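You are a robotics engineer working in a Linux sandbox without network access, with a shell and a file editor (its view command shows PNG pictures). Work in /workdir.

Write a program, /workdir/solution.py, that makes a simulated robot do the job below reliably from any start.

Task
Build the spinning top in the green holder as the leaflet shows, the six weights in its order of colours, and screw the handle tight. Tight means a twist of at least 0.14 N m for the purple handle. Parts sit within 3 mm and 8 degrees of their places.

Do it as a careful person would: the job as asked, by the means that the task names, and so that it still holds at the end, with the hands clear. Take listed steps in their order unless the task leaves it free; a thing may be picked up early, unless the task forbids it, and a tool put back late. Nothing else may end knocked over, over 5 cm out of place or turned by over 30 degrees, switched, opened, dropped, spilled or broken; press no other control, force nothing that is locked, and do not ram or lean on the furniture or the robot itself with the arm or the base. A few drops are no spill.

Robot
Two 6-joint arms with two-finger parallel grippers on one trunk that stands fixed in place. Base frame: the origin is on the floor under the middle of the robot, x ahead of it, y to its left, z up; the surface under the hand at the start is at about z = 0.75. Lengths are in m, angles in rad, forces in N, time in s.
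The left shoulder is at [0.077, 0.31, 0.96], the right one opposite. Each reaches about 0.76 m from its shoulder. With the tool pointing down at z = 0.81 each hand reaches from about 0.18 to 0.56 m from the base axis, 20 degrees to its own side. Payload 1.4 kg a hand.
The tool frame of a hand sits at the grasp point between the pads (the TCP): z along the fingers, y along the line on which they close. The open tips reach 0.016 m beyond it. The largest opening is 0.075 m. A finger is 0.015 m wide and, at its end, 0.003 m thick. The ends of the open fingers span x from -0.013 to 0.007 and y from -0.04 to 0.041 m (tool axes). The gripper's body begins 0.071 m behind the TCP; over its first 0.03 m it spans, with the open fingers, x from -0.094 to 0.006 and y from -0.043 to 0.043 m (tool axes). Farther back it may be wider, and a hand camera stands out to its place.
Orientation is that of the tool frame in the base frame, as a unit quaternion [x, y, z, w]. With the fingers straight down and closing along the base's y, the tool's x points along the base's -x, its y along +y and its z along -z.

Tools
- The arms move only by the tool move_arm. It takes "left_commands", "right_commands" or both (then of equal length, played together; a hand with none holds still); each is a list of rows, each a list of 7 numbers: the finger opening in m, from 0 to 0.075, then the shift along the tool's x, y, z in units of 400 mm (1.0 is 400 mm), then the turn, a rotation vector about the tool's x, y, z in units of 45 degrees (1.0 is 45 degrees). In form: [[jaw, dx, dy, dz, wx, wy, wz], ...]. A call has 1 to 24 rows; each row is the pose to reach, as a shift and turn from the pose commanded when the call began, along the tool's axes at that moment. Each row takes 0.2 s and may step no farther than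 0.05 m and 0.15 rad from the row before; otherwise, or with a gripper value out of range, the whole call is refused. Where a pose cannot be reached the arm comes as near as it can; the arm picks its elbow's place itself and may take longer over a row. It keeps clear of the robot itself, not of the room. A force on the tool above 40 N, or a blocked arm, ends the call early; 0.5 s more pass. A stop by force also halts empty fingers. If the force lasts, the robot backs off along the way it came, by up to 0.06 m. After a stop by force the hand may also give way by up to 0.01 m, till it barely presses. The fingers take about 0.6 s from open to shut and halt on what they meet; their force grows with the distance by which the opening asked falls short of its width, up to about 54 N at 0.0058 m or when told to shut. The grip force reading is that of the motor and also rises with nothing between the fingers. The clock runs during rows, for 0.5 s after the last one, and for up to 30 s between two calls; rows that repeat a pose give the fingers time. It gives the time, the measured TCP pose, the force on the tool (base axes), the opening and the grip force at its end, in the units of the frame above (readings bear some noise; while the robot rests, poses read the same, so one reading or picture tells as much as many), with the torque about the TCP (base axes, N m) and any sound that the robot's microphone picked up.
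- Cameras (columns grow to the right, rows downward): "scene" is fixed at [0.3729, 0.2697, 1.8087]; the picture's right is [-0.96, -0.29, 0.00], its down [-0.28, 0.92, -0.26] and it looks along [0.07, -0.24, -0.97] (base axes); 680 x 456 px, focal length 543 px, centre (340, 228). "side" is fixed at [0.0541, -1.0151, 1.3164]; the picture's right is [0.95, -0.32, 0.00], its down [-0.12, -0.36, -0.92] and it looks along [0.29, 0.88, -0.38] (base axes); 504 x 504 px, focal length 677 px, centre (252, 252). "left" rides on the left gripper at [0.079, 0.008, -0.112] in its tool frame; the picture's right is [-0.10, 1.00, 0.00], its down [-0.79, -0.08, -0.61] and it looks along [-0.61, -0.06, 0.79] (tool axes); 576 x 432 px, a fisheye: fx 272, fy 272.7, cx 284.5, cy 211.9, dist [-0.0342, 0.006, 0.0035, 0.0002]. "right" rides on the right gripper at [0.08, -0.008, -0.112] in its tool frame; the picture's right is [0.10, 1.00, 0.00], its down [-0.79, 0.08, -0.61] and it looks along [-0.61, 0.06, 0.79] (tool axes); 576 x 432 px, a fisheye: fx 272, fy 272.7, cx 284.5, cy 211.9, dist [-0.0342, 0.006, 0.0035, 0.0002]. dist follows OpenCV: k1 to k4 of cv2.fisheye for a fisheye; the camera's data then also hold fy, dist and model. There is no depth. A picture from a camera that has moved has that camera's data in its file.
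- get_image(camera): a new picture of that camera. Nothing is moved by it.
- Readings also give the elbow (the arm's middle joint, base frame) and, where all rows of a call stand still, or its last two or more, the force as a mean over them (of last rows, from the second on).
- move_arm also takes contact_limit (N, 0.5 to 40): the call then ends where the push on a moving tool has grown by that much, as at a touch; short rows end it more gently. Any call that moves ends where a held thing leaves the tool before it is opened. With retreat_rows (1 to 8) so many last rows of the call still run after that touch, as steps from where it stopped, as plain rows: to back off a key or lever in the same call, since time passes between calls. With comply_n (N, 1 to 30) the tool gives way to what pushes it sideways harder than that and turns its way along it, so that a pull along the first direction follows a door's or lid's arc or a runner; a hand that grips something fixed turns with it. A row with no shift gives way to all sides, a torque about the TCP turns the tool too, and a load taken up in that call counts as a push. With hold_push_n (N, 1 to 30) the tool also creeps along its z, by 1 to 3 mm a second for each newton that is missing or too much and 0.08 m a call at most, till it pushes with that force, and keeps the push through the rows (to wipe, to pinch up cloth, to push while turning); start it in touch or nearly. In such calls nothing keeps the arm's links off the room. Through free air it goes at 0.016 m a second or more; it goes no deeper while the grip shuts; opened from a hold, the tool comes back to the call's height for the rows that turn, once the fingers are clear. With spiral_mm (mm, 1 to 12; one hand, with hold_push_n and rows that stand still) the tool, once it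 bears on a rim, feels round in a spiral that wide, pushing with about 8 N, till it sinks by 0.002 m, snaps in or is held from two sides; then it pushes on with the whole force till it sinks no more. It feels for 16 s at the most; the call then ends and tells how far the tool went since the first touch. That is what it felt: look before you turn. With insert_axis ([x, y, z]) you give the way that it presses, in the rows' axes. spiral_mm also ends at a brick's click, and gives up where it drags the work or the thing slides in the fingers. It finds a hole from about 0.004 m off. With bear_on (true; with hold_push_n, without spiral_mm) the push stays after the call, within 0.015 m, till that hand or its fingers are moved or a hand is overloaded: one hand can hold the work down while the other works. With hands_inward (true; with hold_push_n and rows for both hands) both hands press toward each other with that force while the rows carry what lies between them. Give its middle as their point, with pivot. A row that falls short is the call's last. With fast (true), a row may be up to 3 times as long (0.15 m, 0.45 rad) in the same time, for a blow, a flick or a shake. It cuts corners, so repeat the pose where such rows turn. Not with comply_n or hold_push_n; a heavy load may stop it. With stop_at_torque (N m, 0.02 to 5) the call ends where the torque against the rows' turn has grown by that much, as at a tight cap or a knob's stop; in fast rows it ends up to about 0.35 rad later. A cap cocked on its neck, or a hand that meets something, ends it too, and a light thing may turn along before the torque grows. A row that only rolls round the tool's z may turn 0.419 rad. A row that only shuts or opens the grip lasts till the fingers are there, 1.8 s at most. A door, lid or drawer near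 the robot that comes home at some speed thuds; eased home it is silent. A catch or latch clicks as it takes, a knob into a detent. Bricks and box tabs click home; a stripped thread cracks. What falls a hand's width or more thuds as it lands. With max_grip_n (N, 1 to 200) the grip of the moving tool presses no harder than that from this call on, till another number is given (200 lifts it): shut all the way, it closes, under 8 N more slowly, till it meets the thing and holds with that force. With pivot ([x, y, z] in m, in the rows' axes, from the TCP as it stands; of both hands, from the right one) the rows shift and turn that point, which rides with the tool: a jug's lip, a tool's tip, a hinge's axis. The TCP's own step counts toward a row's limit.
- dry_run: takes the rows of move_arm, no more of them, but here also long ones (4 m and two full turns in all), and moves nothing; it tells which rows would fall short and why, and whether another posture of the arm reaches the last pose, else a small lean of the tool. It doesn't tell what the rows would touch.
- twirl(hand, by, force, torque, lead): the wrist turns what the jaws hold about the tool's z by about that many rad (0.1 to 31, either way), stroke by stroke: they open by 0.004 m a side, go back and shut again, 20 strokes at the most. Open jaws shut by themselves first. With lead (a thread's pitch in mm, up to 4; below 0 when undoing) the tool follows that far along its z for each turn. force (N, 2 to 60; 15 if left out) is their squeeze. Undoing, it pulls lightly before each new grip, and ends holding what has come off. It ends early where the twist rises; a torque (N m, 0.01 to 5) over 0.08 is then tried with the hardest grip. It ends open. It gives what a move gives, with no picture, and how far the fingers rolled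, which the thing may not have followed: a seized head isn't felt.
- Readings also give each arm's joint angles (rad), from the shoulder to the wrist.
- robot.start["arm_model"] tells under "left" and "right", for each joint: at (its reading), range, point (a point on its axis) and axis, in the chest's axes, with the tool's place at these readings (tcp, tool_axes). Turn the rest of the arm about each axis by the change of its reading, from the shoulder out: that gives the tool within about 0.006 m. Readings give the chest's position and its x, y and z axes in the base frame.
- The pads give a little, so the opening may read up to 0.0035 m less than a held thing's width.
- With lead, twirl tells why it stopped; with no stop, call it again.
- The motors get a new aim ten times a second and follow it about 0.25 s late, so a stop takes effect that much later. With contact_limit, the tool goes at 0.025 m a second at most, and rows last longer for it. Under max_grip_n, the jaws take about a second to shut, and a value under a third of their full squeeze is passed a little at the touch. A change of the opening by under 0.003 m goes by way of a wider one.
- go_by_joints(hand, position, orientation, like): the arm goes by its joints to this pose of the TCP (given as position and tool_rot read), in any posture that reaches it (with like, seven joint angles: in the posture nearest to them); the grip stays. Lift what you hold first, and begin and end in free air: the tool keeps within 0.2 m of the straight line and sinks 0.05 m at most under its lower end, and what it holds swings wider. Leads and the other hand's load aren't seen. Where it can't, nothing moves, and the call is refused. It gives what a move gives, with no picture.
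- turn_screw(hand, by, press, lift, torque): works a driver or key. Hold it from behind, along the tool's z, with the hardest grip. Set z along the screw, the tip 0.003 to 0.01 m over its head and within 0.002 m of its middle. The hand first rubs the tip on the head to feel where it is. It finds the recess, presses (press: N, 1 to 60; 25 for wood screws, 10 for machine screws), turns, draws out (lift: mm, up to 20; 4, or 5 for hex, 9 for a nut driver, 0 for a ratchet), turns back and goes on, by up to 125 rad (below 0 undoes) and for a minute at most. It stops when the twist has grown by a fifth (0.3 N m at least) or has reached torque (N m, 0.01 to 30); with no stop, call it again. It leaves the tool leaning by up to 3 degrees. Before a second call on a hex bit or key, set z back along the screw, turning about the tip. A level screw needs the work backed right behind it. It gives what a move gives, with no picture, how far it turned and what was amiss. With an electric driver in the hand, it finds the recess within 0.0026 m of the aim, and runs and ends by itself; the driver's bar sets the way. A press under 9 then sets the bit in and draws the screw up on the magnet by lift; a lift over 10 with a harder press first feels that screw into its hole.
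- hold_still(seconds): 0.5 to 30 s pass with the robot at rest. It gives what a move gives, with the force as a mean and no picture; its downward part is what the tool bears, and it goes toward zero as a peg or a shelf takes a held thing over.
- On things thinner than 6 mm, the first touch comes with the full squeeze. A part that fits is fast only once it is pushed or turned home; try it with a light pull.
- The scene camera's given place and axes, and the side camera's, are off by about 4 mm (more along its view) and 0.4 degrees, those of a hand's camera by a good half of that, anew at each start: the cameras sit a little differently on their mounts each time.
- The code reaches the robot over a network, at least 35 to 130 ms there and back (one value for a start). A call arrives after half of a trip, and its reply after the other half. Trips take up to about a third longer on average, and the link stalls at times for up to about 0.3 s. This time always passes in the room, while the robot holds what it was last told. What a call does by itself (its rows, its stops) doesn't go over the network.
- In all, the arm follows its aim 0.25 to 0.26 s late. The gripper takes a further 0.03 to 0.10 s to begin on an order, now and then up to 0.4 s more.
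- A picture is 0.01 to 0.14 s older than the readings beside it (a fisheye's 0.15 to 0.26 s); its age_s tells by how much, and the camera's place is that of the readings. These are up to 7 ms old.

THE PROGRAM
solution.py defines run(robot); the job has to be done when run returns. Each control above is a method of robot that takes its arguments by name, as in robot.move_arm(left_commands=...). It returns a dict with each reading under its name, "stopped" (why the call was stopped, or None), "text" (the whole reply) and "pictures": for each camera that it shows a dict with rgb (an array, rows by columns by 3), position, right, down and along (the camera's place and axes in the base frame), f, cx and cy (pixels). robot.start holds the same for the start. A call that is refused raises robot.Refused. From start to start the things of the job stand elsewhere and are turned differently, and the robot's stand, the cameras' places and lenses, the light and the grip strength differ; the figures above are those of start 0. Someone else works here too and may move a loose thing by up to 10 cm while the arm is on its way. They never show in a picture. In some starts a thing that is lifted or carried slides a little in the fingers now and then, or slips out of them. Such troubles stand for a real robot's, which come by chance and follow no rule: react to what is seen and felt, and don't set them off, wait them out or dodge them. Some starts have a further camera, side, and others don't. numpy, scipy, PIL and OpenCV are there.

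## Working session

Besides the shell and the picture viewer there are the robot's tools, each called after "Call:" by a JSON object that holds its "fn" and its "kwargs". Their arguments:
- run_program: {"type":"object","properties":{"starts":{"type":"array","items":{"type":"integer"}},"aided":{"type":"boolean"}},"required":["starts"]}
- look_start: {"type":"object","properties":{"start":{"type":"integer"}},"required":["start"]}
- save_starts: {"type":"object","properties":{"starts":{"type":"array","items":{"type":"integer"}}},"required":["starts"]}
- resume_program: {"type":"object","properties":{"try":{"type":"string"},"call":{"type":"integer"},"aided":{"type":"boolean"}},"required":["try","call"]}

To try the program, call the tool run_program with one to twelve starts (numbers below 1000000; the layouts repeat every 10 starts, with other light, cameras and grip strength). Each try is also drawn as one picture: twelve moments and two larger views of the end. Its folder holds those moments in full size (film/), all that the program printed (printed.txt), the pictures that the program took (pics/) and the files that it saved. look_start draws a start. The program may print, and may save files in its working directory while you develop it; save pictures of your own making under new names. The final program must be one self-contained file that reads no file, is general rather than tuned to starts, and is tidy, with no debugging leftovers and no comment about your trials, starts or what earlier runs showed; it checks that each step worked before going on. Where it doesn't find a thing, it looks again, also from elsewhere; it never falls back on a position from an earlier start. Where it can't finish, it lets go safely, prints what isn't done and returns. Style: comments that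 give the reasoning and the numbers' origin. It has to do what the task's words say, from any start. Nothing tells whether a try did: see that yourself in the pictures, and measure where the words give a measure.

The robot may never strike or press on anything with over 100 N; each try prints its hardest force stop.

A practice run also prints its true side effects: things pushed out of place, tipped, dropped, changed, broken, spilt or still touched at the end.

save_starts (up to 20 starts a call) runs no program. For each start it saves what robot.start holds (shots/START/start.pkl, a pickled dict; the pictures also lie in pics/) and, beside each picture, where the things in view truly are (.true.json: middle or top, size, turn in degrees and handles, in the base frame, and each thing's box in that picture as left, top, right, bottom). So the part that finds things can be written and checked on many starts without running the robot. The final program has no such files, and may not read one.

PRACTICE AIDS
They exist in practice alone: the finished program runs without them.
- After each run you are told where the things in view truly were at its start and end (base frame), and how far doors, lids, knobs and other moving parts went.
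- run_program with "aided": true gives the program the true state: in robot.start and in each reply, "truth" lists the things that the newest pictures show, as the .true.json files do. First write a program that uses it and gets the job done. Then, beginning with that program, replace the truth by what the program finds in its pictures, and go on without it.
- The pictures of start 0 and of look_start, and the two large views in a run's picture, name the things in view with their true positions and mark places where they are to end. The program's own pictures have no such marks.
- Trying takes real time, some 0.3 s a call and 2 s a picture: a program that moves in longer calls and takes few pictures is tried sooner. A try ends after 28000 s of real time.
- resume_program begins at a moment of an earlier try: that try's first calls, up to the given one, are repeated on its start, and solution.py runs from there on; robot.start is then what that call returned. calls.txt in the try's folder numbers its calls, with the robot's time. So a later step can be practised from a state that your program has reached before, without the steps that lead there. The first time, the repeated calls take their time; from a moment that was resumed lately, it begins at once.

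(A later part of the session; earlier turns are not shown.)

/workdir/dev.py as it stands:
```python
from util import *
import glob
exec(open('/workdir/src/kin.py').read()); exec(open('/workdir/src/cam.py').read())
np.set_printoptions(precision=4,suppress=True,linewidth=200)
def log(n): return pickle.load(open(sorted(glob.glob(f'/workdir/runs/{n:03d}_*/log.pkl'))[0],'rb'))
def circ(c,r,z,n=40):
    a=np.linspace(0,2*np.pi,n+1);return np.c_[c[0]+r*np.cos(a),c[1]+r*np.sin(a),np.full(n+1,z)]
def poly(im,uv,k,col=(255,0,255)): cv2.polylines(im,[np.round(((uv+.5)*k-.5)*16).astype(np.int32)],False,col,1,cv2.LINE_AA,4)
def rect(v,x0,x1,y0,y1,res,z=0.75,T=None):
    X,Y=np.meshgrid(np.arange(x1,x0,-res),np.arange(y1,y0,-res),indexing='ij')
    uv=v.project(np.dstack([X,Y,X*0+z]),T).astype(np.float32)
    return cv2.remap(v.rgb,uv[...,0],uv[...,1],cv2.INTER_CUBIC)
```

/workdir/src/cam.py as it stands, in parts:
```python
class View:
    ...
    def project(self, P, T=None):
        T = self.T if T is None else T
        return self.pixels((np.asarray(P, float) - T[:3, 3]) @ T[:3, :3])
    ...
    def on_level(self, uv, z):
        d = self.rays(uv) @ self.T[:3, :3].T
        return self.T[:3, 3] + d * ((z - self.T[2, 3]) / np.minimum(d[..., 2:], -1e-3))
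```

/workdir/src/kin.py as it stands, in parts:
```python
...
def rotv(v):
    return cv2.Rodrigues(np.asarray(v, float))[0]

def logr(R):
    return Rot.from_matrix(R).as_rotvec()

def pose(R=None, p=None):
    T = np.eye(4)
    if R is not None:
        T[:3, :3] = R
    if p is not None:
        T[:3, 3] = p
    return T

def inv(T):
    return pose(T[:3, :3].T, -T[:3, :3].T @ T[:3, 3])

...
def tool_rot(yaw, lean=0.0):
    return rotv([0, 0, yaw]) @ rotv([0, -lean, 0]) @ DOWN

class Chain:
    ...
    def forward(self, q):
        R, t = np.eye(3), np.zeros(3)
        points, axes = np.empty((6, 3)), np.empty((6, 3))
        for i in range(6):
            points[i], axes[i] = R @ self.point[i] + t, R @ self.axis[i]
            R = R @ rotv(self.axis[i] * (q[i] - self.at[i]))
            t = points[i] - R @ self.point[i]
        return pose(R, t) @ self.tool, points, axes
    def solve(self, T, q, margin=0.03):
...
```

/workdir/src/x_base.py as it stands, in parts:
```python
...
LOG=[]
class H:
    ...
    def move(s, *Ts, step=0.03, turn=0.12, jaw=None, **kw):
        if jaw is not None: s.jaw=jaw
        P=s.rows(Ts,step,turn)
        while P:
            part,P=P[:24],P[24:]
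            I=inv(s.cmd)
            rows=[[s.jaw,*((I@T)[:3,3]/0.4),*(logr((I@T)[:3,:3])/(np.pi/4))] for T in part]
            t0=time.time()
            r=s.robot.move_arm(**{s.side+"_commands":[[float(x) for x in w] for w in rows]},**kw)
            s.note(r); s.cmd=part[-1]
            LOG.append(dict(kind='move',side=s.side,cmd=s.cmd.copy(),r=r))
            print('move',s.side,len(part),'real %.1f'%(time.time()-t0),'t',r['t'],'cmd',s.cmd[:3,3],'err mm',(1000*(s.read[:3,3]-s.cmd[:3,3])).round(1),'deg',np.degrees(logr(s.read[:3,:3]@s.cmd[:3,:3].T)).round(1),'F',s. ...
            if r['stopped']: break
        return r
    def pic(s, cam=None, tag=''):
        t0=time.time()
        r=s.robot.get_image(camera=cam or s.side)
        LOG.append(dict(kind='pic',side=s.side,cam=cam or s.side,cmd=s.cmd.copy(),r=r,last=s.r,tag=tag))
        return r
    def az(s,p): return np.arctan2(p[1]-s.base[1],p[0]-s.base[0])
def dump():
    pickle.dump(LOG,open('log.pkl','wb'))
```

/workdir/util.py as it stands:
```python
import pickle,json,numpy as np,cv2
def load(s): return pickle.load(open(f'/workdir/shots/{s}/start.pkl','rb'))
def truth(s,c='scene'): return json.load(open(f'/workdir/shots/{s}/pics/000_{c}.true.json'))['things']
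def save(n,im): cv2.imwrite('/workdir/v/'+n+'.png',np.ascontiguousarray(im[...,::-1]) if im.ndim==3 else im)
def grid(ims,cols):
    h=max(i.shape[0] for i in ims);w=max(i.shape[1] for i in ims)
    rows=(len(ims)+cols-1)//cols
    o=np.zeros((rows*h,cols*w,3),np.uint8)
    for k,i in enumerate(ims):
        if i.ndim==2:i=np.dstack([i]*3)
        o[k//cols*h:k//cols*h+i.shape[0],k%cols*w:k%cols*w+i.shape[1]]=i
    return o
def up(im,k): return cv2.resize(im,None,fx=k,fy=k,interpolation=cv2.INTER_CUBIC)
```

View /workdir/v/a.png

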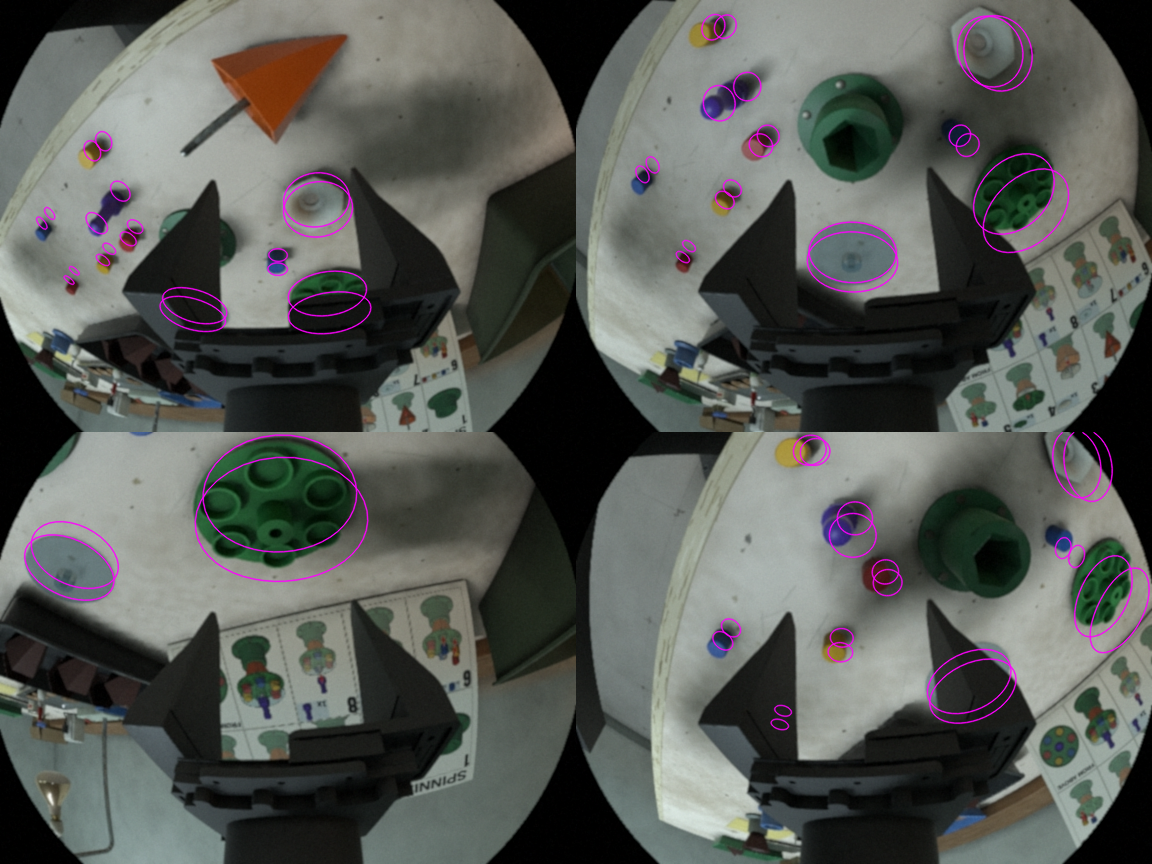

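View /workdir/v/b.png

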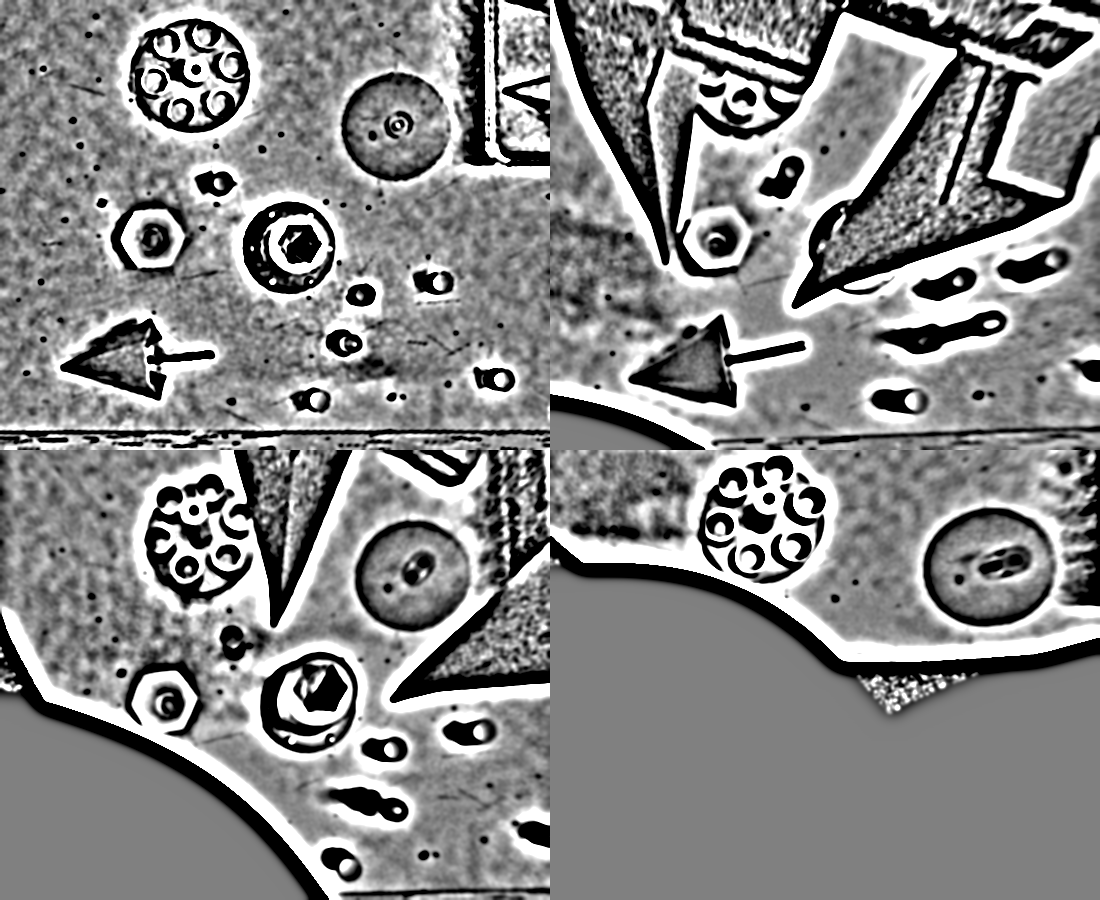

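```bash
cd /workdir && cat > src/x2.py <<'E'
def run(robot):
    L=H(robot,'left'); R=H(robot,'right')
    LOG.append(dict(kind='start',r=robot.start))
    rng=np.random.default_rng(1)
    park={'left':pose(tool_rot(0.5),[0.25,0.45,1.02]),'right':pose(tool_rot(-0.5),[0.25,-0.45,1.02])}
    try:
        R.move(park['right']); L.move(park['left'])
        L.pic('scene'); L.pic('scene')
        if 'side' in robot.start['pictures']: L.pic('side')
        for A,sg in ((L,1),(R,-1)):
            n=0
            while n<24:
                p=np.array([rng.uniform(0.32,0.6),sg*rng.uniform(-0.1,0.22),rng.uniform(0.86,0.97)])
                T=pose(tool_rot(A.az(p)+rng.uniform(-1,1)*(0.6 if n%2 else 1.8),rng.uniform(-0.25,0.6)),p)
                if (T@[0.09,0,-0.112,1])[2]<0.9: continue
                q=A.chain.solve(T,A.q,0.1)
                if q is None or q[2]>2.7: continue
                A.move(T,T); A.pic(tag='cal'); n+=1
            T=pose(tool_rot(A.az([0.42,sg*0.3]),0),[0.42,sg*0.3,0.9])
            for j in (0.075,0.05,0.025,0.0):
                A.move(T,T,T,T,jaw=j);A.pic(tag='jaw')
            A.move(park[A.side],jaw=0.075)
    finally:
        dump()
E
sed -i "s/^            print('move'/            VERB and print('move'/; s/^LOG=\[\]/LOG=[];VERB=False/" src/x_base.py
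cat src/kin.py src/x_base.py src/x2.py > solution.py
```

```text
(no output)
```

Call:
{"fn": "run_program", "kwargs": {"starts": [0,3,7,9], "aided": true}}

```text
start 0: the program ran to its end; ended at 163 s after 119 calls; force stops 0; side effects: none; picture: runs/004_start0/film.png
truly, at the start (base frame, m): orange cone middle [0.336, 0.206, 0.777], turned 6.0 degrees; white ring middle [0.459, 0.189, 0.758], turned 34.0 degrees; green rotor middle [0.622, 0.147, 0.766], turned -138.0 degrees; red weight middle [0.402, -0.022, 0.761], turned -84.0 degrees; yellow weight middle [0.414, -0.099, 0.761], turned -86.0 degrees; blue weight middle [0.513, 0.12, 0.761], turned 87.0 degrees; red weight middle [0.422, -0.239, 0.761], turned -169.0 degrees; yellow weight middle [0.297, 0.023, 0.761], turned -41.0 degrees; blue weight middle [0.317, -0.16, 0.761], turned 176.0 degrees; clear cover middle [0.573, -0.059, 0.758], turned -89.0 degrees; purple handle middle [0.354, -0.002, 0.778], turned 58.0 degrees; brown cone middle [0.6, -0.211, 0.772], turned -10.0 degrees; brown cone middle [0.597, -0.359, 0.772], turned 174.0 degrees
truly, at the end (base frame, m): orange cone middle [0.336, 0.206, 0.777], turned 6.0 degrees; white ring middle [0.459, 0.189, 0.758], turned 34.0 degrees; green rotor middle [0.622, 0.147, 0.766], turned -138.0 degrees; red weight middle [0.402, -0.022, 0.761], turned -84.0 degrees; yellow weight middle [0.414, -0.099, 0.761], turned -86.0 degrees; blue weight middle [0.513, 0.12, 0.761], turned 87.0 degrees; red weight middle [0.422, -0.239, 0.761], turned -169.0 degrees; yellow weight middle [0.297, 0.023, 0.761], turned -41.0 degrees; blue weight middle [0.317, -0.16, 0.761], turned 176.0 degrees; clear cover middle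 [0.573, -0.059, 0.758], turned -89.0 degrees; purple handle middle [0.354, -0.002, 0.778], turned 58.0 degrees; glue bottle middle [0.57, -0.5, 0.804], turned -80.0 degrees; cone holder middle [0.555, -0.61, 0.776], turned -90.0 degrees; brown cone middle [0.597, -0.359, 0.772], turned 174.0 degrees

start 3: the program ran to its end; ended at 169 s after 119 calls; force stops 0; side effects: none; picture: runs/004_start3/film.png
truly, at the start (base frame, m): orange cone middle [0.233, 0.101, 0.777], turned 51.0 degrees; white ring middle [0.387, -0.065, 0.758], turned 22.0 degrees; green rotor middle [0.514, 0.285, 0.766], turned 21.0 degrees; red weight middle [0.547, -0.08, 0.761], turned -101.0 degrees; yellow weight middle [0.579, -0.152, 0.761], turned 122.0 degrees; blue weight middle [0.441, 0.201, 0.761], turned -59.0 degrees; red weight middle [0.661, -0.156, 0.761], turned 127.0 degrees; yellow weight middle [0.505, -0.048, 0.761], turned -52.0 degrees; blue weight middle [0.533, 0.011, 0.761], turned -146.0 degrees; clear cover middle [0.603, 0.123, 0.758], turned -27.0 degrees; purple handle middle [0.315, 0.204, 0.778], turned 30.0 degrees; olive crate middle [0.29, 0.615, 0.815], turned -48.0 degrees
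truly, at the end (base frame, m): orange cone middle [0.233, 0.101, 0.777], turned 51.0 degrees; white ring middle [0.387, -0.065, 0.758], turned 22.0 degrees; green rotor middle [0.514, 0.285, 0.766], turned 21.0 degrees; red weight middle [0.547, -0.08, 0.761], turned -101.0 degrees; yellow weight middle [0.579, -0.152, 0.761], turned 122.0 degrees; blue weight middle [0.441, 0.201, 0.761], turned -59.0 degrees; red weight middle [0.661, -0.156, 0.761], turned 127.0 degrees; yellow weight middle [0.505, -0.048, 0.761], turned -52.0 degrees; blue weight middle [0.533, 0.011, 0.761], turned -146.0 degrees; clear cover middle [0.603, 0.123, 0.758], turned -27.0 degrees; purple handle middle [0.315, 0.204, 0.778], turned 30.0 degrees; olive crate middle [0.29, 0.615, 0.815], turned -48.0 degrees

start 7: the program ran to its end; ended at 170 s after 119 calls; force stops 0; side effects: none; picture: runs/004_start7/film.png
truly, at the start (base frame, m): orange cone middle [0.336, 0.206, 0.777], turned 6.0 degrees; white ring middle [0.446, 0.249, 0.758], turned 4.0 degrees; green rotor middle [0.62, 0.109, 0.766], turned -59.0 degrees; red weight middle [0.4, -0.108, 0.761], turned 3.0 degrees; yellow weight middle [0.466, -0.08, 0.761], turned -84.0 degrees; blue weight middle [0.437, -0.194, 0.761], turned -161.0 degrees; red weight middle [0.42, -0.242, 0.761], turned 84.0 degrees; yellow weight middle [0.354, 0.065, 0.761], turned -145.0 degrees; blue weight middle [0.351, -0.145, 0.761], turned 10.0 degrees; clear cover middle [0.58, -0.045, 0.758], turned -11.0 degrees; purple handle middle [0.505, 0.163, 0.778], turned -127.0 degrees; glue bottle middle [0.57, -0.5, 0.804], turned -80.0 degrees; cone holder middle [0.555, -0.61, 0.776], turned -90.0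 degrees; brown cone middle [0.597, -0.359, 0.772], turned 174.0 degrees
truly, at the end (base frame, m): orange cone middle [0.336, 0.206, 0.777], turned 6.0 degrees; white ring middle [0.446, 0.249, 0.758], turned 4.0 degrees; green rotor middle [0.62, 0.109, 0.766], turned -59.0 degrees; red weight middle [0.4, -0.108, 0.761], turned 3.0 degrees; yellow weight middle [0.466, -0.08, 0.761], turned -84.0 degrees; blue weight middle [0.437, -0.194, 0.761], turned -161.0 degrees; red weight middle [0.42, -0.242, 0.761], turned 84.0 degrees; yellow weight middle [0.354, 0.065, 0.761], turned -145.0 degrees; blue weight middle [0.351, -0.145, 0.761], turned 10.0 degrees; clear cover middle [0.58, -0.045, 0.758], turned -11.0 degrees; purple handle middle [0.505, 0.163, 0.778], turned -127.0 degrees; glue bottle middle [0.57, -0.5, 0.804], turned -80.0 degrees; cone holder middle [0.555, -0.61, 0.776], turned -90.0 degrees; brown cone middle [0.597, -0.359, 0.772], turned 174.0 degrees

start 9: the program ran to its end; ended at 170 s after 119 calls; force stops 0; side effects: none; picture: runs/004_start9/film.png
truly, at the start (base frame, m): orange cone middle [0.269, 0.066, 0.777], turned 51.0 degrees; white ring middle [0.359, -0.129, 0.758], turned -170.0 degrees; green rotor middle [0.399, 0.202, 0.766], turned -107.0 degrees; red weight middle [0.551, -0.099, 0.761], turned 51.0 degrees; yellow weight middle [0.478, -0.11, 0.761], turned -76.0 degrees; blue weight middle [0.539, -0.171, 0.761], turned -135.0 degrees; red weight middle [0.636, -0.081, 0.761], turned -144.0 degrees; yellow weight middle [0.528, 0.287, 0.761], turned 90.0 degrees; blue weight middle [0.58, -0.211, 0.761], turned -159.0 degrees; clear cover middle [0.608, 0.081, 0.758], turned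 65.0 degrees; purple handle middle [0.505, 0.133, 0.778], turned -115.0 degrees
truly, at the end (base frame, m): orange cone middle [0.269, 0.066, 0.777], turned 51.0 degrees; white ring middle [0.359, -0.129, 0.758], turned -170.0 degrees; green rotor middle [0.399, 0.202, 0.766], turned -107.0 degrees; red weight middle [0.551, -0.099, 0.761], turned 51.0 degrees; yellow weight middle [0.478, -0.11, 0.761], turned -76.0 degrees; blue weight middle [0.539, -0.171, 0.761], turned -135.0 degrees; red weight middle [0.636, -0.081, 0.761], turned -144.0 degrees; yellow weight middle [0.528, 0.287, 0.761], turned 90.0 degrees; blue weight middle [0.58, -0.211, 0.761], turned -159.0 degrees; clear cover middle [0.608, 0.081, 0.758], turned 65.0 degrees; purple handle middle [0.505, 0.133, 0.778], turned -115.0 degrees; olive crate middle [0.325, 0.58, 0.815], turned -48.0 degrees
```

```bash
df -h /workdir; du -sh /workdir/runs/*
```

```text
Filesystem      Size  Used Avail Use% Mounted on
/dev/vda        252G  1.8G   80G   3% /
1.5M	/workdir/runs/002_start9
23M	/workdir/runs/003_start0
71M	/workdir/runs/004_start0
72M	/workdir/runs/004_start3
72M	/workdir/runs/004_start7
73M	/workdir/runs/004_start9
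```

```bash
cd /workdir && cat > src/specks.py <<'E'
TABLE = 0.75
def sample(img, uv):
    uv = np.asarray(uv, np.float32)
    flat = uv.reshape(-1, 2)
    pad = -len(flat) % 64
    grid = np.vstack([flat, np.zeros((pad + 64, 2), np.float32)]).reshape(-1, 64, 2)
    out = cv2.remap(img, grid, None, cv2.INTER_LINEAR, borderMode=cv2.BORDER_REPLICATE)
    return out.reshape((-1,) + img.shape[2:])[:len(flat)].reshape(uv.shape[:-1] + img.shape[2:])

def find_specks(view):
    rgb = cv2.GaussianBlur(view.rgb.astype(np.float32), (0, 0), 1.0)
    g = np.log(rgb.mean(2) + 4)
    dog = cv2.GaussianBlur(g, (0, 0), 0.6) - cv2.GaussianBlur(g, (0, 0), 2.6)
    rough = cv2.medianBlur(np.clip(np.abs(dog) * 4000, 0, 255).astype(np.uint8), 25) / 4000 * 1.48
    v, u = np.nonzero((dog == cv2.erode(dog, np.ones((7, 7)))) & (dog < -np.maximum(4.8 * rough, 0.012)))
    inside = (u > 7) & (v > 7) & (u < view.w - 8) & (v < view.h - 8)
    u, v = u[inside], v[inside]
    a = np.linspace(0, 2 * np.pi, 20, endpoint=False)
    around = np.c_[u, v][:, None] + (5.0 if view.k is None else 7.0) * np.c_[np.cos(a), np.sin(a)]
    ring, colour = sample(g, around), sample(rgb, around)
    even = (ring + np.roll(ring, 10, 1)) / 2
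    depth = even.mean(1) - g[v, u]
    tint = (colour.max(2) - colour.min(2)) / (colour.max(2) + 1)
    good = (np.ptp(even, axis=1) < 0.6 * depth + 0.01) & (np.ptp(ring, axis=1) < 0.3) & (tint.max(1) < 0.42) & (colour.mean((1, 2)) > 0.33 * np.percentile(rgb[::8, ::8].mean(2), 90))
    u, v = u[good], v[good]
    du = (dog[v, u - 1] - dog[v, u + 1]) / (2 * (dog[v, u - 1] + dog[v, u + 1] - 2 * dog[v, u]) + 1e-9)
    dv = (dog[v - 1, u] - dog[v + 1, u]) / (2 * (dog[v - 1, u] + dog[v + 1, u] - 2 * dog[v, u]) + 1e-9)
    return np.c_[u + du, v + dv]
E
cat >> dev.py <<'E'
exec(open('/workdir/src/specks.py').read())
def log(n,s='*'): return pickle.load(open(sorted(glob.glob(f'/workdir/runs/{n:03d}_start{s}/log.pkl'))[0],'rb'))
E
python3 -c "
from dev import *
ims=[]
for s in (0,3,7,9):
    L=log(4,s);P=[l for l in L if l['kind']=='pic']
    n=[]
    for i,l in enumerate(P):
        v=View(l['r']['pictures'][l['cam']]);S=find_specks(v);n.append(len(S))
        if (s,i) in ((0,0),(0,5),(9,0),(9,36),(3,0),(7,7)):
            im=v.rgb.copy()
            for p in S: cv2.circle(im,tuple(np.round(p).astype(int)),6,(255,0,255),1)
            ims.append(im)
    print(n)
save('a',grid(ims,2))
"
```

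```text
[58, 55, 19, 29, 10, 16, 17, 16, 14, 10, 19, 18, 11, 19, 21, 16, 24, 13, 26, 29, 17, 10, 22, 11, 23, 16, 19, 30, 27, 25, 28, 23, 13, 22, 23, 11, 22, 31, 20, 25, 28, 26, 12, 28, 21, 39, 22, 25, 23, 35, 30, 14, 19, 21, 23, 41, 38, 39, 37]
[33, 28, 17, 30, 14, 12, 13, 18, 32, 20, 16, 15, 26, 24, 15, 15, 35, 19, 28, 22, 16, 19, 30, 22, 28, 18, 35, 29, 29, 31, 33, 17, 15, 17, 17, 19, 24, 20, 22, 18, 27, 20, 17, 20, 23, 20, 17, 15, 19, 21, 24, 16, 17, 23, 16, 16, 18, 17, 16]
[74, 70, 33, 35, 20, 20, 28, 24, 38, 12, 19, 33, 27, 23, 30, 28, 39, 15, 44, 40, 29, 24, 40, 22, 41, 22, 41, 39, 37, 35, 37, 25, 19, 22, 25, 14, 22, 24, 21, 28, 28, 28, 12, 28, 25, 37, 21, 24, 24, 36, 26, 15, 26, 19, 26, 40, 36, 36, 36]
[19, 20, 21, 37, 28, 17, 25, 22, 35, 21, 27, 21, 30, 31, 24, 27, 38, 21, 27, 28, 26, 25, 31, 20, 28, 22, 29, 26, 25, 23, 26, 17, 12, 23, 25, 20, 24, 21, 23, 25, 28, 30, 16, 24, 23, 25, 22, 20, 22, 33, 28, 14, 23, 27, 23, 13, 19, 18, 18]
```

View /workdir/v/a.png

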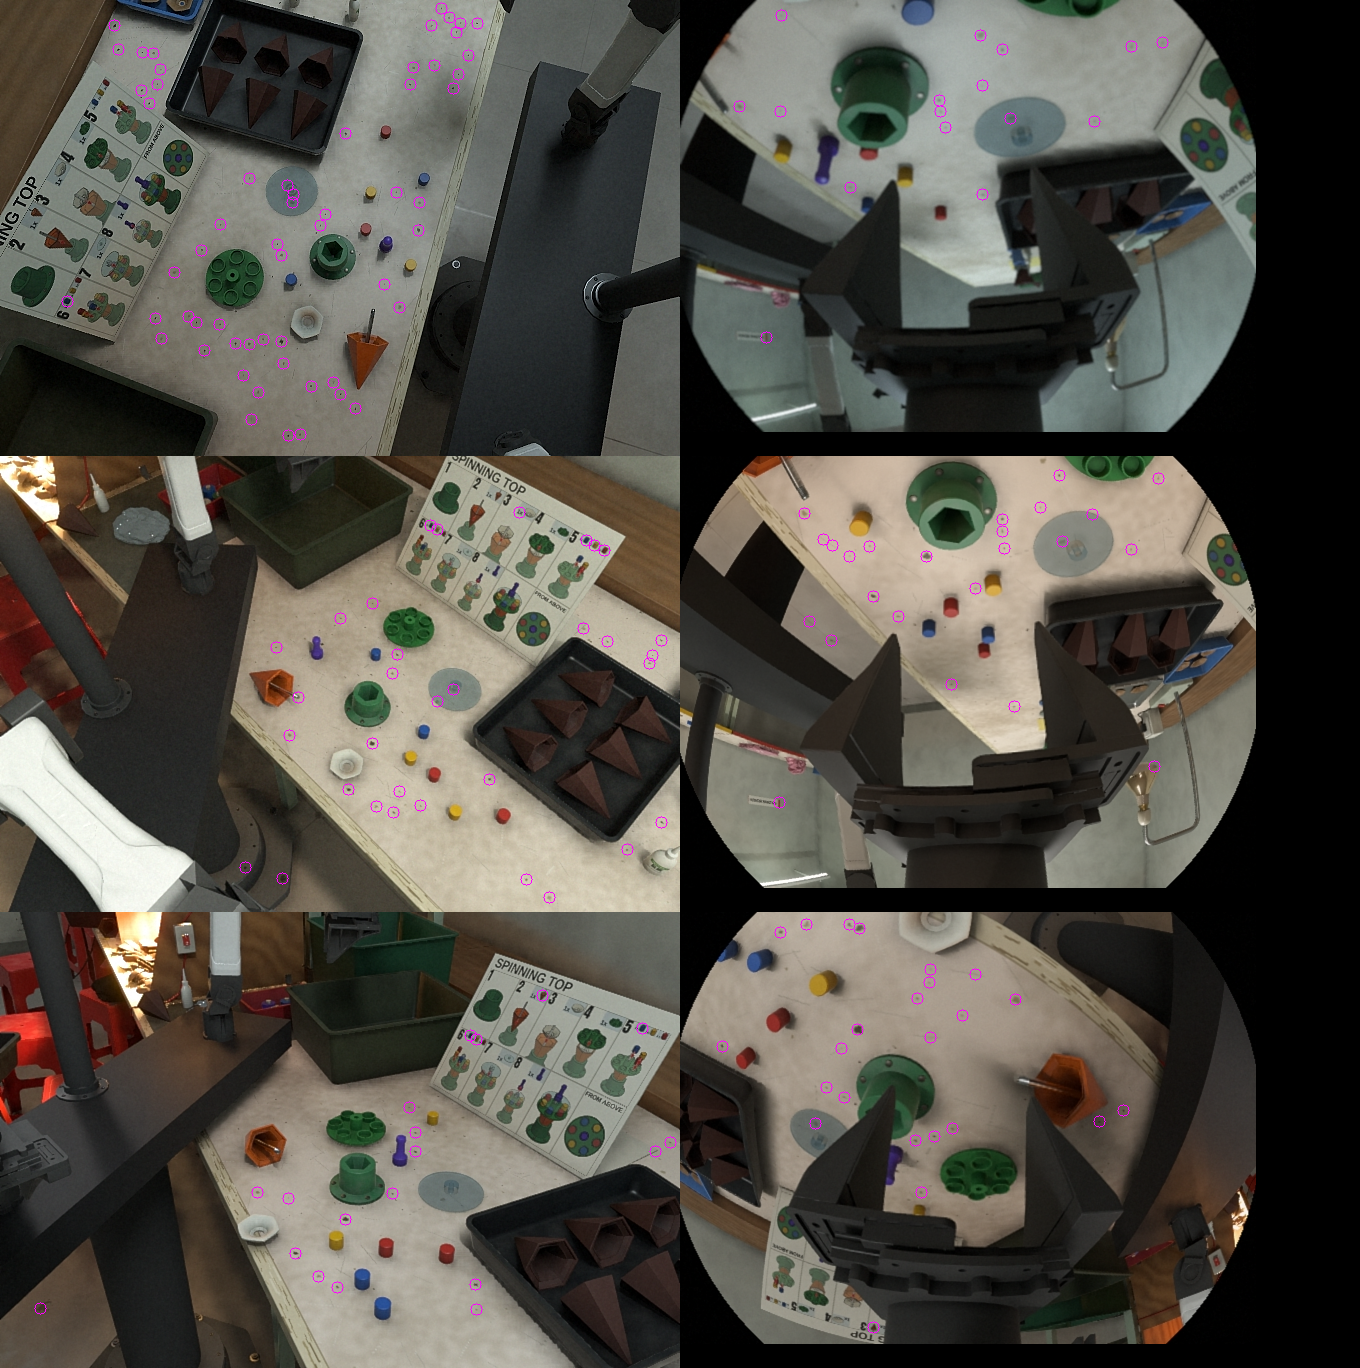

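```bash
cd /workdir && cat > d_ba.py <<'E'
from dev import *
import sys,time
def nudged(T,x): return pose(rotv(x[3:])@T[:3,:3],T[:3,3]+x[:3])
def gap(A,B): return np.r_[A[:3,3]-B[:3,3],logr(A[:3,:3]@B[:3,:3].T)]
def slopes(v,P):
    uv=v.project(P)
    D=np.stack([(v.project(P+1e-5*e)-uv)/1e-5 for e in np.eye(3)],-1)
    return uv,D,np.concatenate([-D,np.cross(D,(P-v.T[:3,3])[:,None])],-1)
def match(v,S,M,sig,C):
    T0=v.T.copy()
    P=np.c_[M,np.full(len(M),TABLE)]
    uv,D,J=slopes(v,P)
    N=D[:,:,:2]@D[:,:,:2].transpose(0,2,1)*sig[:,None,None]**2+0.4**2*np.eye(2)
    W=np.linalg.inv(J@C@J.transpose(0,2,1)+N)
    e=S[None]-uv[:,None]
    m,s=np.nonzero(np.einsum('msi,mij,msj->ms',e,W,e)<12)
    if len(m)<3: return None
    Lw=np.linalg.cholesky(np.linalg.inv(N[m])).transpose(0,2,1)
    A=Lw@J[m];b=(Lw@e[m,s][...,None])[...,0]
    H=A.transpose(0,2,1)@A;g=np.einsum('kij,ki->kj',A,b)
    rng=np.random.default_rng(0)
    pick=rng.integers(len(m),size=(1500,2));Ci=np.linalg.inv(C)
    x=np.linalg.solve(H[pick].sum(1)+Ci,g[pick].sum(1)[...,None])[...,0]
    for tol in (6,4,3,2.5):
        d2=((np.einsum('kij,hj->hki',A,x)-b)**2).sum(2)
        w=np.maximum(1-d2/tol**2,0)**2
        x=np.linalg.solve((w@H.reshape(-1,36)).reshape(-1,6,6)+Ci,(w@g)[...,None])[...,0]
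    d2=((np.einsum('kij,hj->hki',A,x)-b)**2).sum(2)
    sc=np.maximum(9-d2,0).sum(1)-np.einsum('hi,ij,hj->h',x,Ci,x)
    h=sc.argmax()
    v.T=nudged(T0,x[h])
    e=S[None]-v.project(P)[:,None]
    d=np.einsum('msi,mij,msj->ms',e,np.linalg.inv(N),e)
    mm=d.argmin(0);ok=(d.min(0)<12)&(d.argmin(1)[mm]==np.arange(len(S)))
    return mm[ok],np.nonzero(ok)[0],d.min(0)
def ba(V,M,it=2):
    for _ in range(it):
        n=6*len(V)+2*len(M);H=np.eye(n)*1e-3;g=np.zeros(n);res=[]
        for i,v in enumerate(V):
            uv,D,J=slopes(v,np.c_[M[v.ids],np.full(len(v.ids),TABLE)])
            e=v.uv-uv;r2=(e**2).sum(1);res+=list(r2);w=1/0.25**2/(1+r2/0.5**2)**2+1e-3
            A=np.zeros((len(e),2,6+2*len(e)));A[:,:,:6]=J
            for k in range(len(e)):A[k,:,6+2*k:8+2*k]=D[k,:,:2]
            A=A.reshape(2*len(e),-1);w=np.repeat(w,2)
            ix=np.r_[6*i+np.arange(6),(6*len(V)+2*v.ids[:,None]+np.arange(2)).ravel()]
            Hi=A.T@(A*w[:,None]);v.H=Hi[:6,:6].copy();gi=A.T@(w*e.ravel());Hi[:6,:6]+=v.Ci;gi[:6]+=v.Ci@gap(v.T0,v.T)
            H[np.ix_(ix,ix)]+=Hi;g[ix]+=gi
        x=np.linalg.solve(H,g)
        for i,v in enumerate(V):v.T=nudged(v.T,x[6*i:6*i+6])
        M=M+x[6*len(V):].reshape(-1,2)
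    return M,np.sqrt(np.median(res))
def process(L):
    P=[l for l in L if l['kind']=='pic' and l['cam'] in('left','right')]
    sc=[l['r'] for l in L if l['kind']=='pic' and l['cam']=='scene']+[L[0]['r']]
    v=View(sc[0]['pictures']['scene']);v.uv=find_specks(v);M=v.on_level(v.uv,TABLE)[:,:2];v.ids=np.arange(len(M));v.T0=v.T.copy();v.Ci=np.diag(1/np.r_[[.004]*3,[.005]*3]**2)
    V=[v];cnt=np.ones(len(M));todo=list(P);tries=0
    while todo and tries<200:
        l=todo.pop(0);tries+=1
        v=View(l['r']['pictures'][l['cam']]);S=find_specks(v);v.T0=v.T.copy();v.l=l
        S=S[np.linalg.norm(v.on_level(S,TABLE)-v.T[:3,3],axis=1)<0.55]
        C=np.diag(np.r_[[.007]*3,[.035]*3]**2);v.Ci=np.linalg.inv(C)/10
        r=match(v,S,M,np.where(cnt>1,0.0005,0.0015),C)
        if r is None or len(r[0])<(8 if tries<100 else 6): todo.append(l);continue
        m,s,d=r;new=np.nonzero(d>40)[0]
        v.ids=np.r_[m,len(M)+np.arange(len(new))];v.uv=S[np.r_[s,new]]
        M=np.vstack([M,v.on_level(S[new],TABLE)[:,:2]]);cnt=np.r_[cnt,np.zeros(len(new))];cnt[v.ids]+=1
        V.append(v);M,rms=ba(V,M,2);v.n=len(m)
    M,rms=ba(V,M,5)
    print('views',len(V),'left',len(todo),'map',len(M),(cnt>2).sum(),'med',rms,[v.n for v in V[1:]])
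    return V,M,cnt
if __name__=='__main__':
    for s in (0,3,7,9):
        L=log(4,s)
        if s==0: L=L+log(3,0)[1:]
        V,M,cnt=process(L)
        pickle.dump(([v.__dict__ for v in V],M,cnt,L[0]['r']),open(f'/workdir/ba{s}.pkl','wb'))
E
time python3 d_ba.py
cat > d_err.py <<'E'
from d_ba import *
from scipy.optimize import least_squares
for s in (0,3,7,9):
    V,M,cnt,st=pickle.load(open(f'ba{s}.pkl','rb'))
    for side in ('left','right'):
        ch=Chain(st['arm_model'][side],st['chest position'],st['chest axes'])
        W=[v for v in V[1:] if v['l']['cam']==side]
        out=[]
        for v in W:
            r=v['l']['last'];q=np.array(r[side+'_joint angles'])[ch.USED]
            Tr=pose(Rot.from_quat(r[side+'_tool_rot']).as_matrix(),r[side+'_position'])
            Tt=v['T']@inv(v['T0'])@Tr
            F,p,a=ch.forward(q);J=np.vstack([np.cross(a,F[:3,3]-p).T,a.T])
            e=gap(Tt,Tr)
            out.append(np.r_[e[:3]*1000,np.degrees(e[3:]),np.degrees(np.linalg.solve(J,e)),gap(F,Tr)[:3]*1000])
        out=np.array(out);np.set_printoptions(precision=2)
        print(s,side,'mean',out.mean(0),'\n     std',out.std(0))
E
python3 d_err.py
```

```text
views 68 left 2 map 190 102 med 0.10255820550976501 [15, 8, 13, 15, 11, 11, 9, 13, 12, 10, 13, 15, 16, 21, 11, 17, 23, 16, 9, 19, 8, 18, 14, 18, 25, 25, 25, 24, 16, 11, 15, 17, 21, 20, 12, 21, 22, 19, 10, 24, 20, 32, 21, 21, 31, 24, 13, 17, 18, 19, 29, 36, 37, 35, 15, 14, 9, 21, 22, 13, 13, 10, 9, 9, 14, 9, 9]
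views 56 left 1 map 215 64 med 0.09330267435799443 [8, 10, 11, 10, 18, 17, 9, 12, 24, 15, 19, 13, 11, 15, 21, 12, 23, 16, 30, 26, 26, 25, 29, 11, 15, 13, 17, 10, 13, 15, 18, 11, 15, 14, 19, 15, 10, 17, 9, 21, 8, 16, 9, 13, 10, 15, 16, 14, 22, 11, 11, 10, 13, 7, 7]
views 56 left 1 map 223 119 med 0.0996002970519758 [19, 15, 15, 23, 15, 30, 10, 15, 24, 24, 17, 19, 24, 32, 13, 32, 35, 24, 18, 34, 15, 34, 21, 36, 34, 35, 32, 35, 17, 14, 17, 18, 8, 19, 18, 17, 21, 27, 20, 11, 24, 20, 30, 18, 22, 31, 21, 13, 19, 13, 24, 26, 34, 35, 35]
views 57 left 0 map 230 75 med 0.10929147016347081 [8, 14, 18, 15, 26, 11, 18, 24, 22, 18, 26, 12, 25, 18, 24, 23, 22, 21, 23, 10, 20, 23, 23, 11, 9, 18, 23, 19, 14, 16, 20, 13, 18, 18, 20, 20, 25, 11, 23, 13, 19, 8, 14, 15, 30, 18, 15, 23, 16, 27, 10, 18, 15, 9, 11, 7]
0 left mean [ 1.37  3.22 -1.6   2.71 -1.   -1.7   0.7   0.31 -0.19  0.24  2.6  -1.79 -0.18 -0.08 -0.15] 
     std [2.07 1.66 1.07 0.41 0.7  0.6  0.17 0.39 0.64 0.31 0.26 0.3  0.25 0.25 0.33]
0 right mean [-1.78 -2.37 -3.76 -2.88  1.97 -0.04  0.6   2.31 -2.74  3.51  1.91  0.46 -0.25 -0.26 -0.22] 
     std [3.95 5.34 5.1  0.7  1.08 0.33 0.64 0.32 0.98 0.6  0.18 0.68 0.27 0.25 0.27]
3 left mean [-4.15  0.23  1.07 -0.6  -2.77 -2.15  0.45 -4.01  6.27 -5.02  0.34 -1.91  0.05  0.19  0.03] 
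     std [1.09 3.29 1.81 0.55 0.41 0.17 0.63 1.08 2.6  1.53 0.32 0.57 0.3  0.26 0.31]
3 right mean [-0.81 -1.31 -4.92  0.15  3.31  4.43 -0.59  3.14 -3.83  4.01 -2.28 -4.91  0.14  0.15 -0.07] 
     std [3.49 4.39 6.4  1.73 0.85 0.3  0.42 0.79 1.18 1.09 0.21 0.47 0.25 0.25 0.24]
7 left mean [-0.61  1.03 -0.21 -0.44 -1.22  2.06 -0.02 -1.78  2.97 -2.55  0.59  2.04  0.14 -0.15 -0.07] 
     std [2.83 2.03 1.17 0.63 0.56 0.19 0.42 0.7  1.57 0.82 0.29 0.39 0.2  0.25 0.29]
7 right mean [ 0.15 -2.98 -5.7  -2.25  3.73  0.16 -0.14  4.34 -5.44  5.59  0.5  -0.38  0.09 -0.15 -0.19] 
     std [4.4  4.69 5.93 1.24 1.06 0.15 0.53 0.64 1.52 1.1  0.19 0.6  0.18 0.26 0.26]
9 left mean [-2.4   5.84 -1.56  3.68  2.38 -2.06  0.39  3.08 -4.9   5.84  1.8  -2.21 -0.15  0.01  0.19] 
     std [2.9  4.67 5.38 1.44 0.94 0.33 0.43 0.95 1.8  1.16 0.23 0.52 0.25 0.34 0.28]
9 right mean [-3.78 -4.6  -1.47 -0.96  0.22  1.6   0.03 -0.67  1.42 -0.03  0.58 -1.69  0.04  0.19  0.21] 
     std [0.75 1.63 1.15 0.52 0.26 0.13 0.17 0.53 1.12 0.51 0.25 0.13 0.23 0.29 0.24]
real	0m31.140s
user	0m59.389s
sys	0m1.742s
```

```bash
cd /workdir && cat > d_err.py <<'E'
from d_ba import *
from scipy.optimize import least_squares
np.set_printoptions(precision=2)
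def data(s):
    V,M,cnt,st=pickle.load(open(f'ba{s}.pkl','rb'));D={}
    for side in ('left','right'):
        ch=Chain(st['arm_model'][side],st['chest position'],st['chest axes'])
        W=[]
        for v in V[1:]:
            if v['l']['cam']!=side or (cnt[v['ids']]>2).sum()<10: continue
            r=v['l']['last'];q=np.array(r[side+'_joint angles'])[ch.USED]
            Tr=pose(Rot.from_quat(r[side+'_tool_rot']).as_matrix(),r[side+'_position'])
            F,p,a=ch.forward(q)
            com=[(p[1]+p[2])/2,(p[2]+p[3])/2,p[4],(F@[-0.044,0,-0.1,1])[:3]];ms=[1.4,1.0,0.8,0.9];first=[1,2,3,5]
            tau=np.array([sum(m*np.cross(c-p[j],[0,0,-9.8])@a[j] for c,m,f in zip(com,ms,first) if f>=j) for j in range(6)])
            W.append(dict(q=q,Tr=Tr,mount=inv(Tr)@v['T0'],T=v['T'],Fi=inv(F),tau=tau,t=r['t'],J=np.vstack([np.cross(a,F[:3,3]-p).T,a.T]),cmd=v['l']['cmd']))
        D[side]=ch,W
    return D
def fit(ch,W,mode):
    def res(x,full=False):
        o=[]
        for w in W:
            dq=x[:6].copy()
            if 'g' in mode: dq+=x[19:25]*w['tau']
            if 's' in mode: dq+=x[25:31]*(w['q']-[0,0.7,1.7,1,1.57,0])
            Tt=nudged(np.eye(4),x[6:12])@ch.forward(w['q']+dq)[0]@w['Fi']@w['Tr']
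            T=w['T'].copy();T[:3,3]=(T[:3,3]-[.45,0,.75])*(1+x[18])+[.45,0,.75]
            o.append(gap(T@inv(nudged(w['mount'],x[12:18])),Tt))
        o=np.array(o)
        if full:return o
        return np.r_[(o/np.r_[[.0005]*3,[.002]*3]).ravel(),x/np.r_[[.1]*6,[.005]*6,[.0025]*3,[.004]*3,.005,[.01]*6,[.02]*6]]
    x=least_squares(res,np.zeros(31),x_scale=0.01,max_nfev=8).x
    return x,res(x,True)
if __name__=='__main__':
  for s in (0,3,7,9):
    for side,(ch,W) in data(s).items():
        for mode in ('','g','gs'):
            x,o=fit(ch,W,mode)
            print(s,side,len(W),'%2s'%mode,'res mm',o.std(0)[:3]*1000,'deg',np.degrees(o.std(0)[3:]),end='')
            if mode=='g':print(' off',np.degrees(x[:6]),'mnt',x[12:15]*1000,'sag',np.degrees(x[20:24]),'sc %.4f'%x[18],end='')
            if mode=='gs':print(' gain',x[25:31]*100,end='')
            print()
E
python3 d_err.py
```

```text
0 left 32    res mm [0.51 0.66 0.41] deg [0.08 0.13 0.14]
0 left 32  g res mm [0.45 0.64 0.31] deg [0.07 0.07 0.13] off [ 0.17  0.38 -0.35  0.5   2.17 -1.95] mnt [-1.28  0.91 -1.63] sag [0.03 0.07 0.22 0.45] sc 0.0098
0 left 32 gs res mm [0.42 0.64 0.3 ] deg [0.07 0.07 0.12] gain [-0.17  0.35  0.12  0.22 -0.26 -0.26]
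0 right 26    res mm [2.39 1.75 3.52] deg [0.35 0.75 0.14]
0 right 26  g res mm [2.03 1.63 3.42] deg [0.33 0.58 0.15] off [ 0.2  -2.83  3.62  4.72  2.3   0.48] mnt [ 3.77 -0.91 -2.29] sag [ 0.23 -0.88  2.01  1.03] sc 0.0087
0 right 26 gs res mm [2.19 1.67 3.3 ] deg [0.33 0.54 0.13] gain [ 0.51  7.07 -0.15  1.33 -1.44 -0.15]
3 left 28    res mm [0.7  0.69 0.45] deg [0.08 0.15 0.1 ]
3 left 28  g res mm [0.69 0.68 0.47] deg [0.06 0.12 0.09] off [-0.19  0.17 -0.27 -2.92  0.05 -2.57] mnt [-0.3  -0.39  1.25] sag [0.02 0.08 0.16 0.59] sc -0.0023
3 left 28 gs res mm [0.69 0.67 0.46] deg [0.06 0.11 0.08] gain [-0.18 -1.07 -0.38 -0.58 -0.43 -0.15]
3 right 22    res mm [2.55 1.81 4.16] deg [0.6  0.85 0.18]
3 right 22  g res mm [1.76 1.3  3.95] deg [0.43 0.56 0.15] off [-1.06 -4.    7.89  5.92 -2.35 -4.92] mnt [ 1.41 -0.52  0.46] sag [ 0.38 -1.86  3.03  1.24] sc -0.0054
3 right 22 gs res mm [2.12 1.56 3.42] deg [0.38 0.44 0.18] gain [ 0.58 13.46 -0.44  2.05 -2.13 -0.15]
7 left 28    res mm [0.41 0.63 0.37] deg [0.09 0.1  0.13]
7 left 28  g res mm [0.36 0.61 0.36] deg [0.05 0.07 0.12] off [ 0.24  0.16 -0.05 -1.43  0.39  2.58] mnt [-3.29 -0.61  1.17] sag [0.03 0.12 0.11 0.73] sc -0.0007
7 left 28 gs res mm [0.37 0.6  0.36] deg [0.06 0.06 0.1 ] gain [ 0.12 -0.43  0.15 -0.22 -0.56 -0.16]
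7 right 27    res mm [3.34 2.19 4.24] deg [0.46 0.9  0.16]
7 right 27  g res mm [2.92 2.06 4.17] deg [0.43 0.75 0.16] off [-0.83 -2.13  3.73  6.36  0.35 -0.55] mnt [-0.67  0.3   2.38] sag [ 0.22 -1.02  2.37  1.03] sc -0.0010
7 right 27 gs res mm [2.97 2.08 4.14] deg [0.43 0.73 0.15] gain [ 0.31  5.69  0.65  1.66 -1.36 -0.12]
9 left 28    res mm [1.45 1.52 2.8 ] deg [0.41 0.45 0.11]
9 left 28  g res mm [1.33 1.41 2.73] deg [0.35 0.4  0.11] off [-0.14 -0.08  0.91  4.7   1.17 -2.09] mnt [ 2.57 -0.08 -1.06] sag [ 0.1  -0.41  1.09 -0.14] sc -0.0007
9 left 28 gs res mm [1.37 1.45 2.61] deg [0.32 0.38 0.1 ] gain [0.22 7.23 0.24 1.8  0.08 0.02]
9 right 26    res mm [0.36 0.56 0.37] deg [0.13 0.15 0.1 ]
9 right 26  g res mm [0.41 0.55 0.34] deg [0.08 0.09 0.1 ] off [ 0.01  0.73  0.33  0.45  0.4  -1.4 ] mnt [ 1.25  0.72 -0.63] sag [ 0.02 -0.06  0.5   1.08] sc -0.0019
9 right 26 gs res mm [0.38 0.56 0.33] deg [0.08 0.09 0.09] gain [ 0.29 -1.25 -0.16 -0.15 -1.22 -0.07]
```

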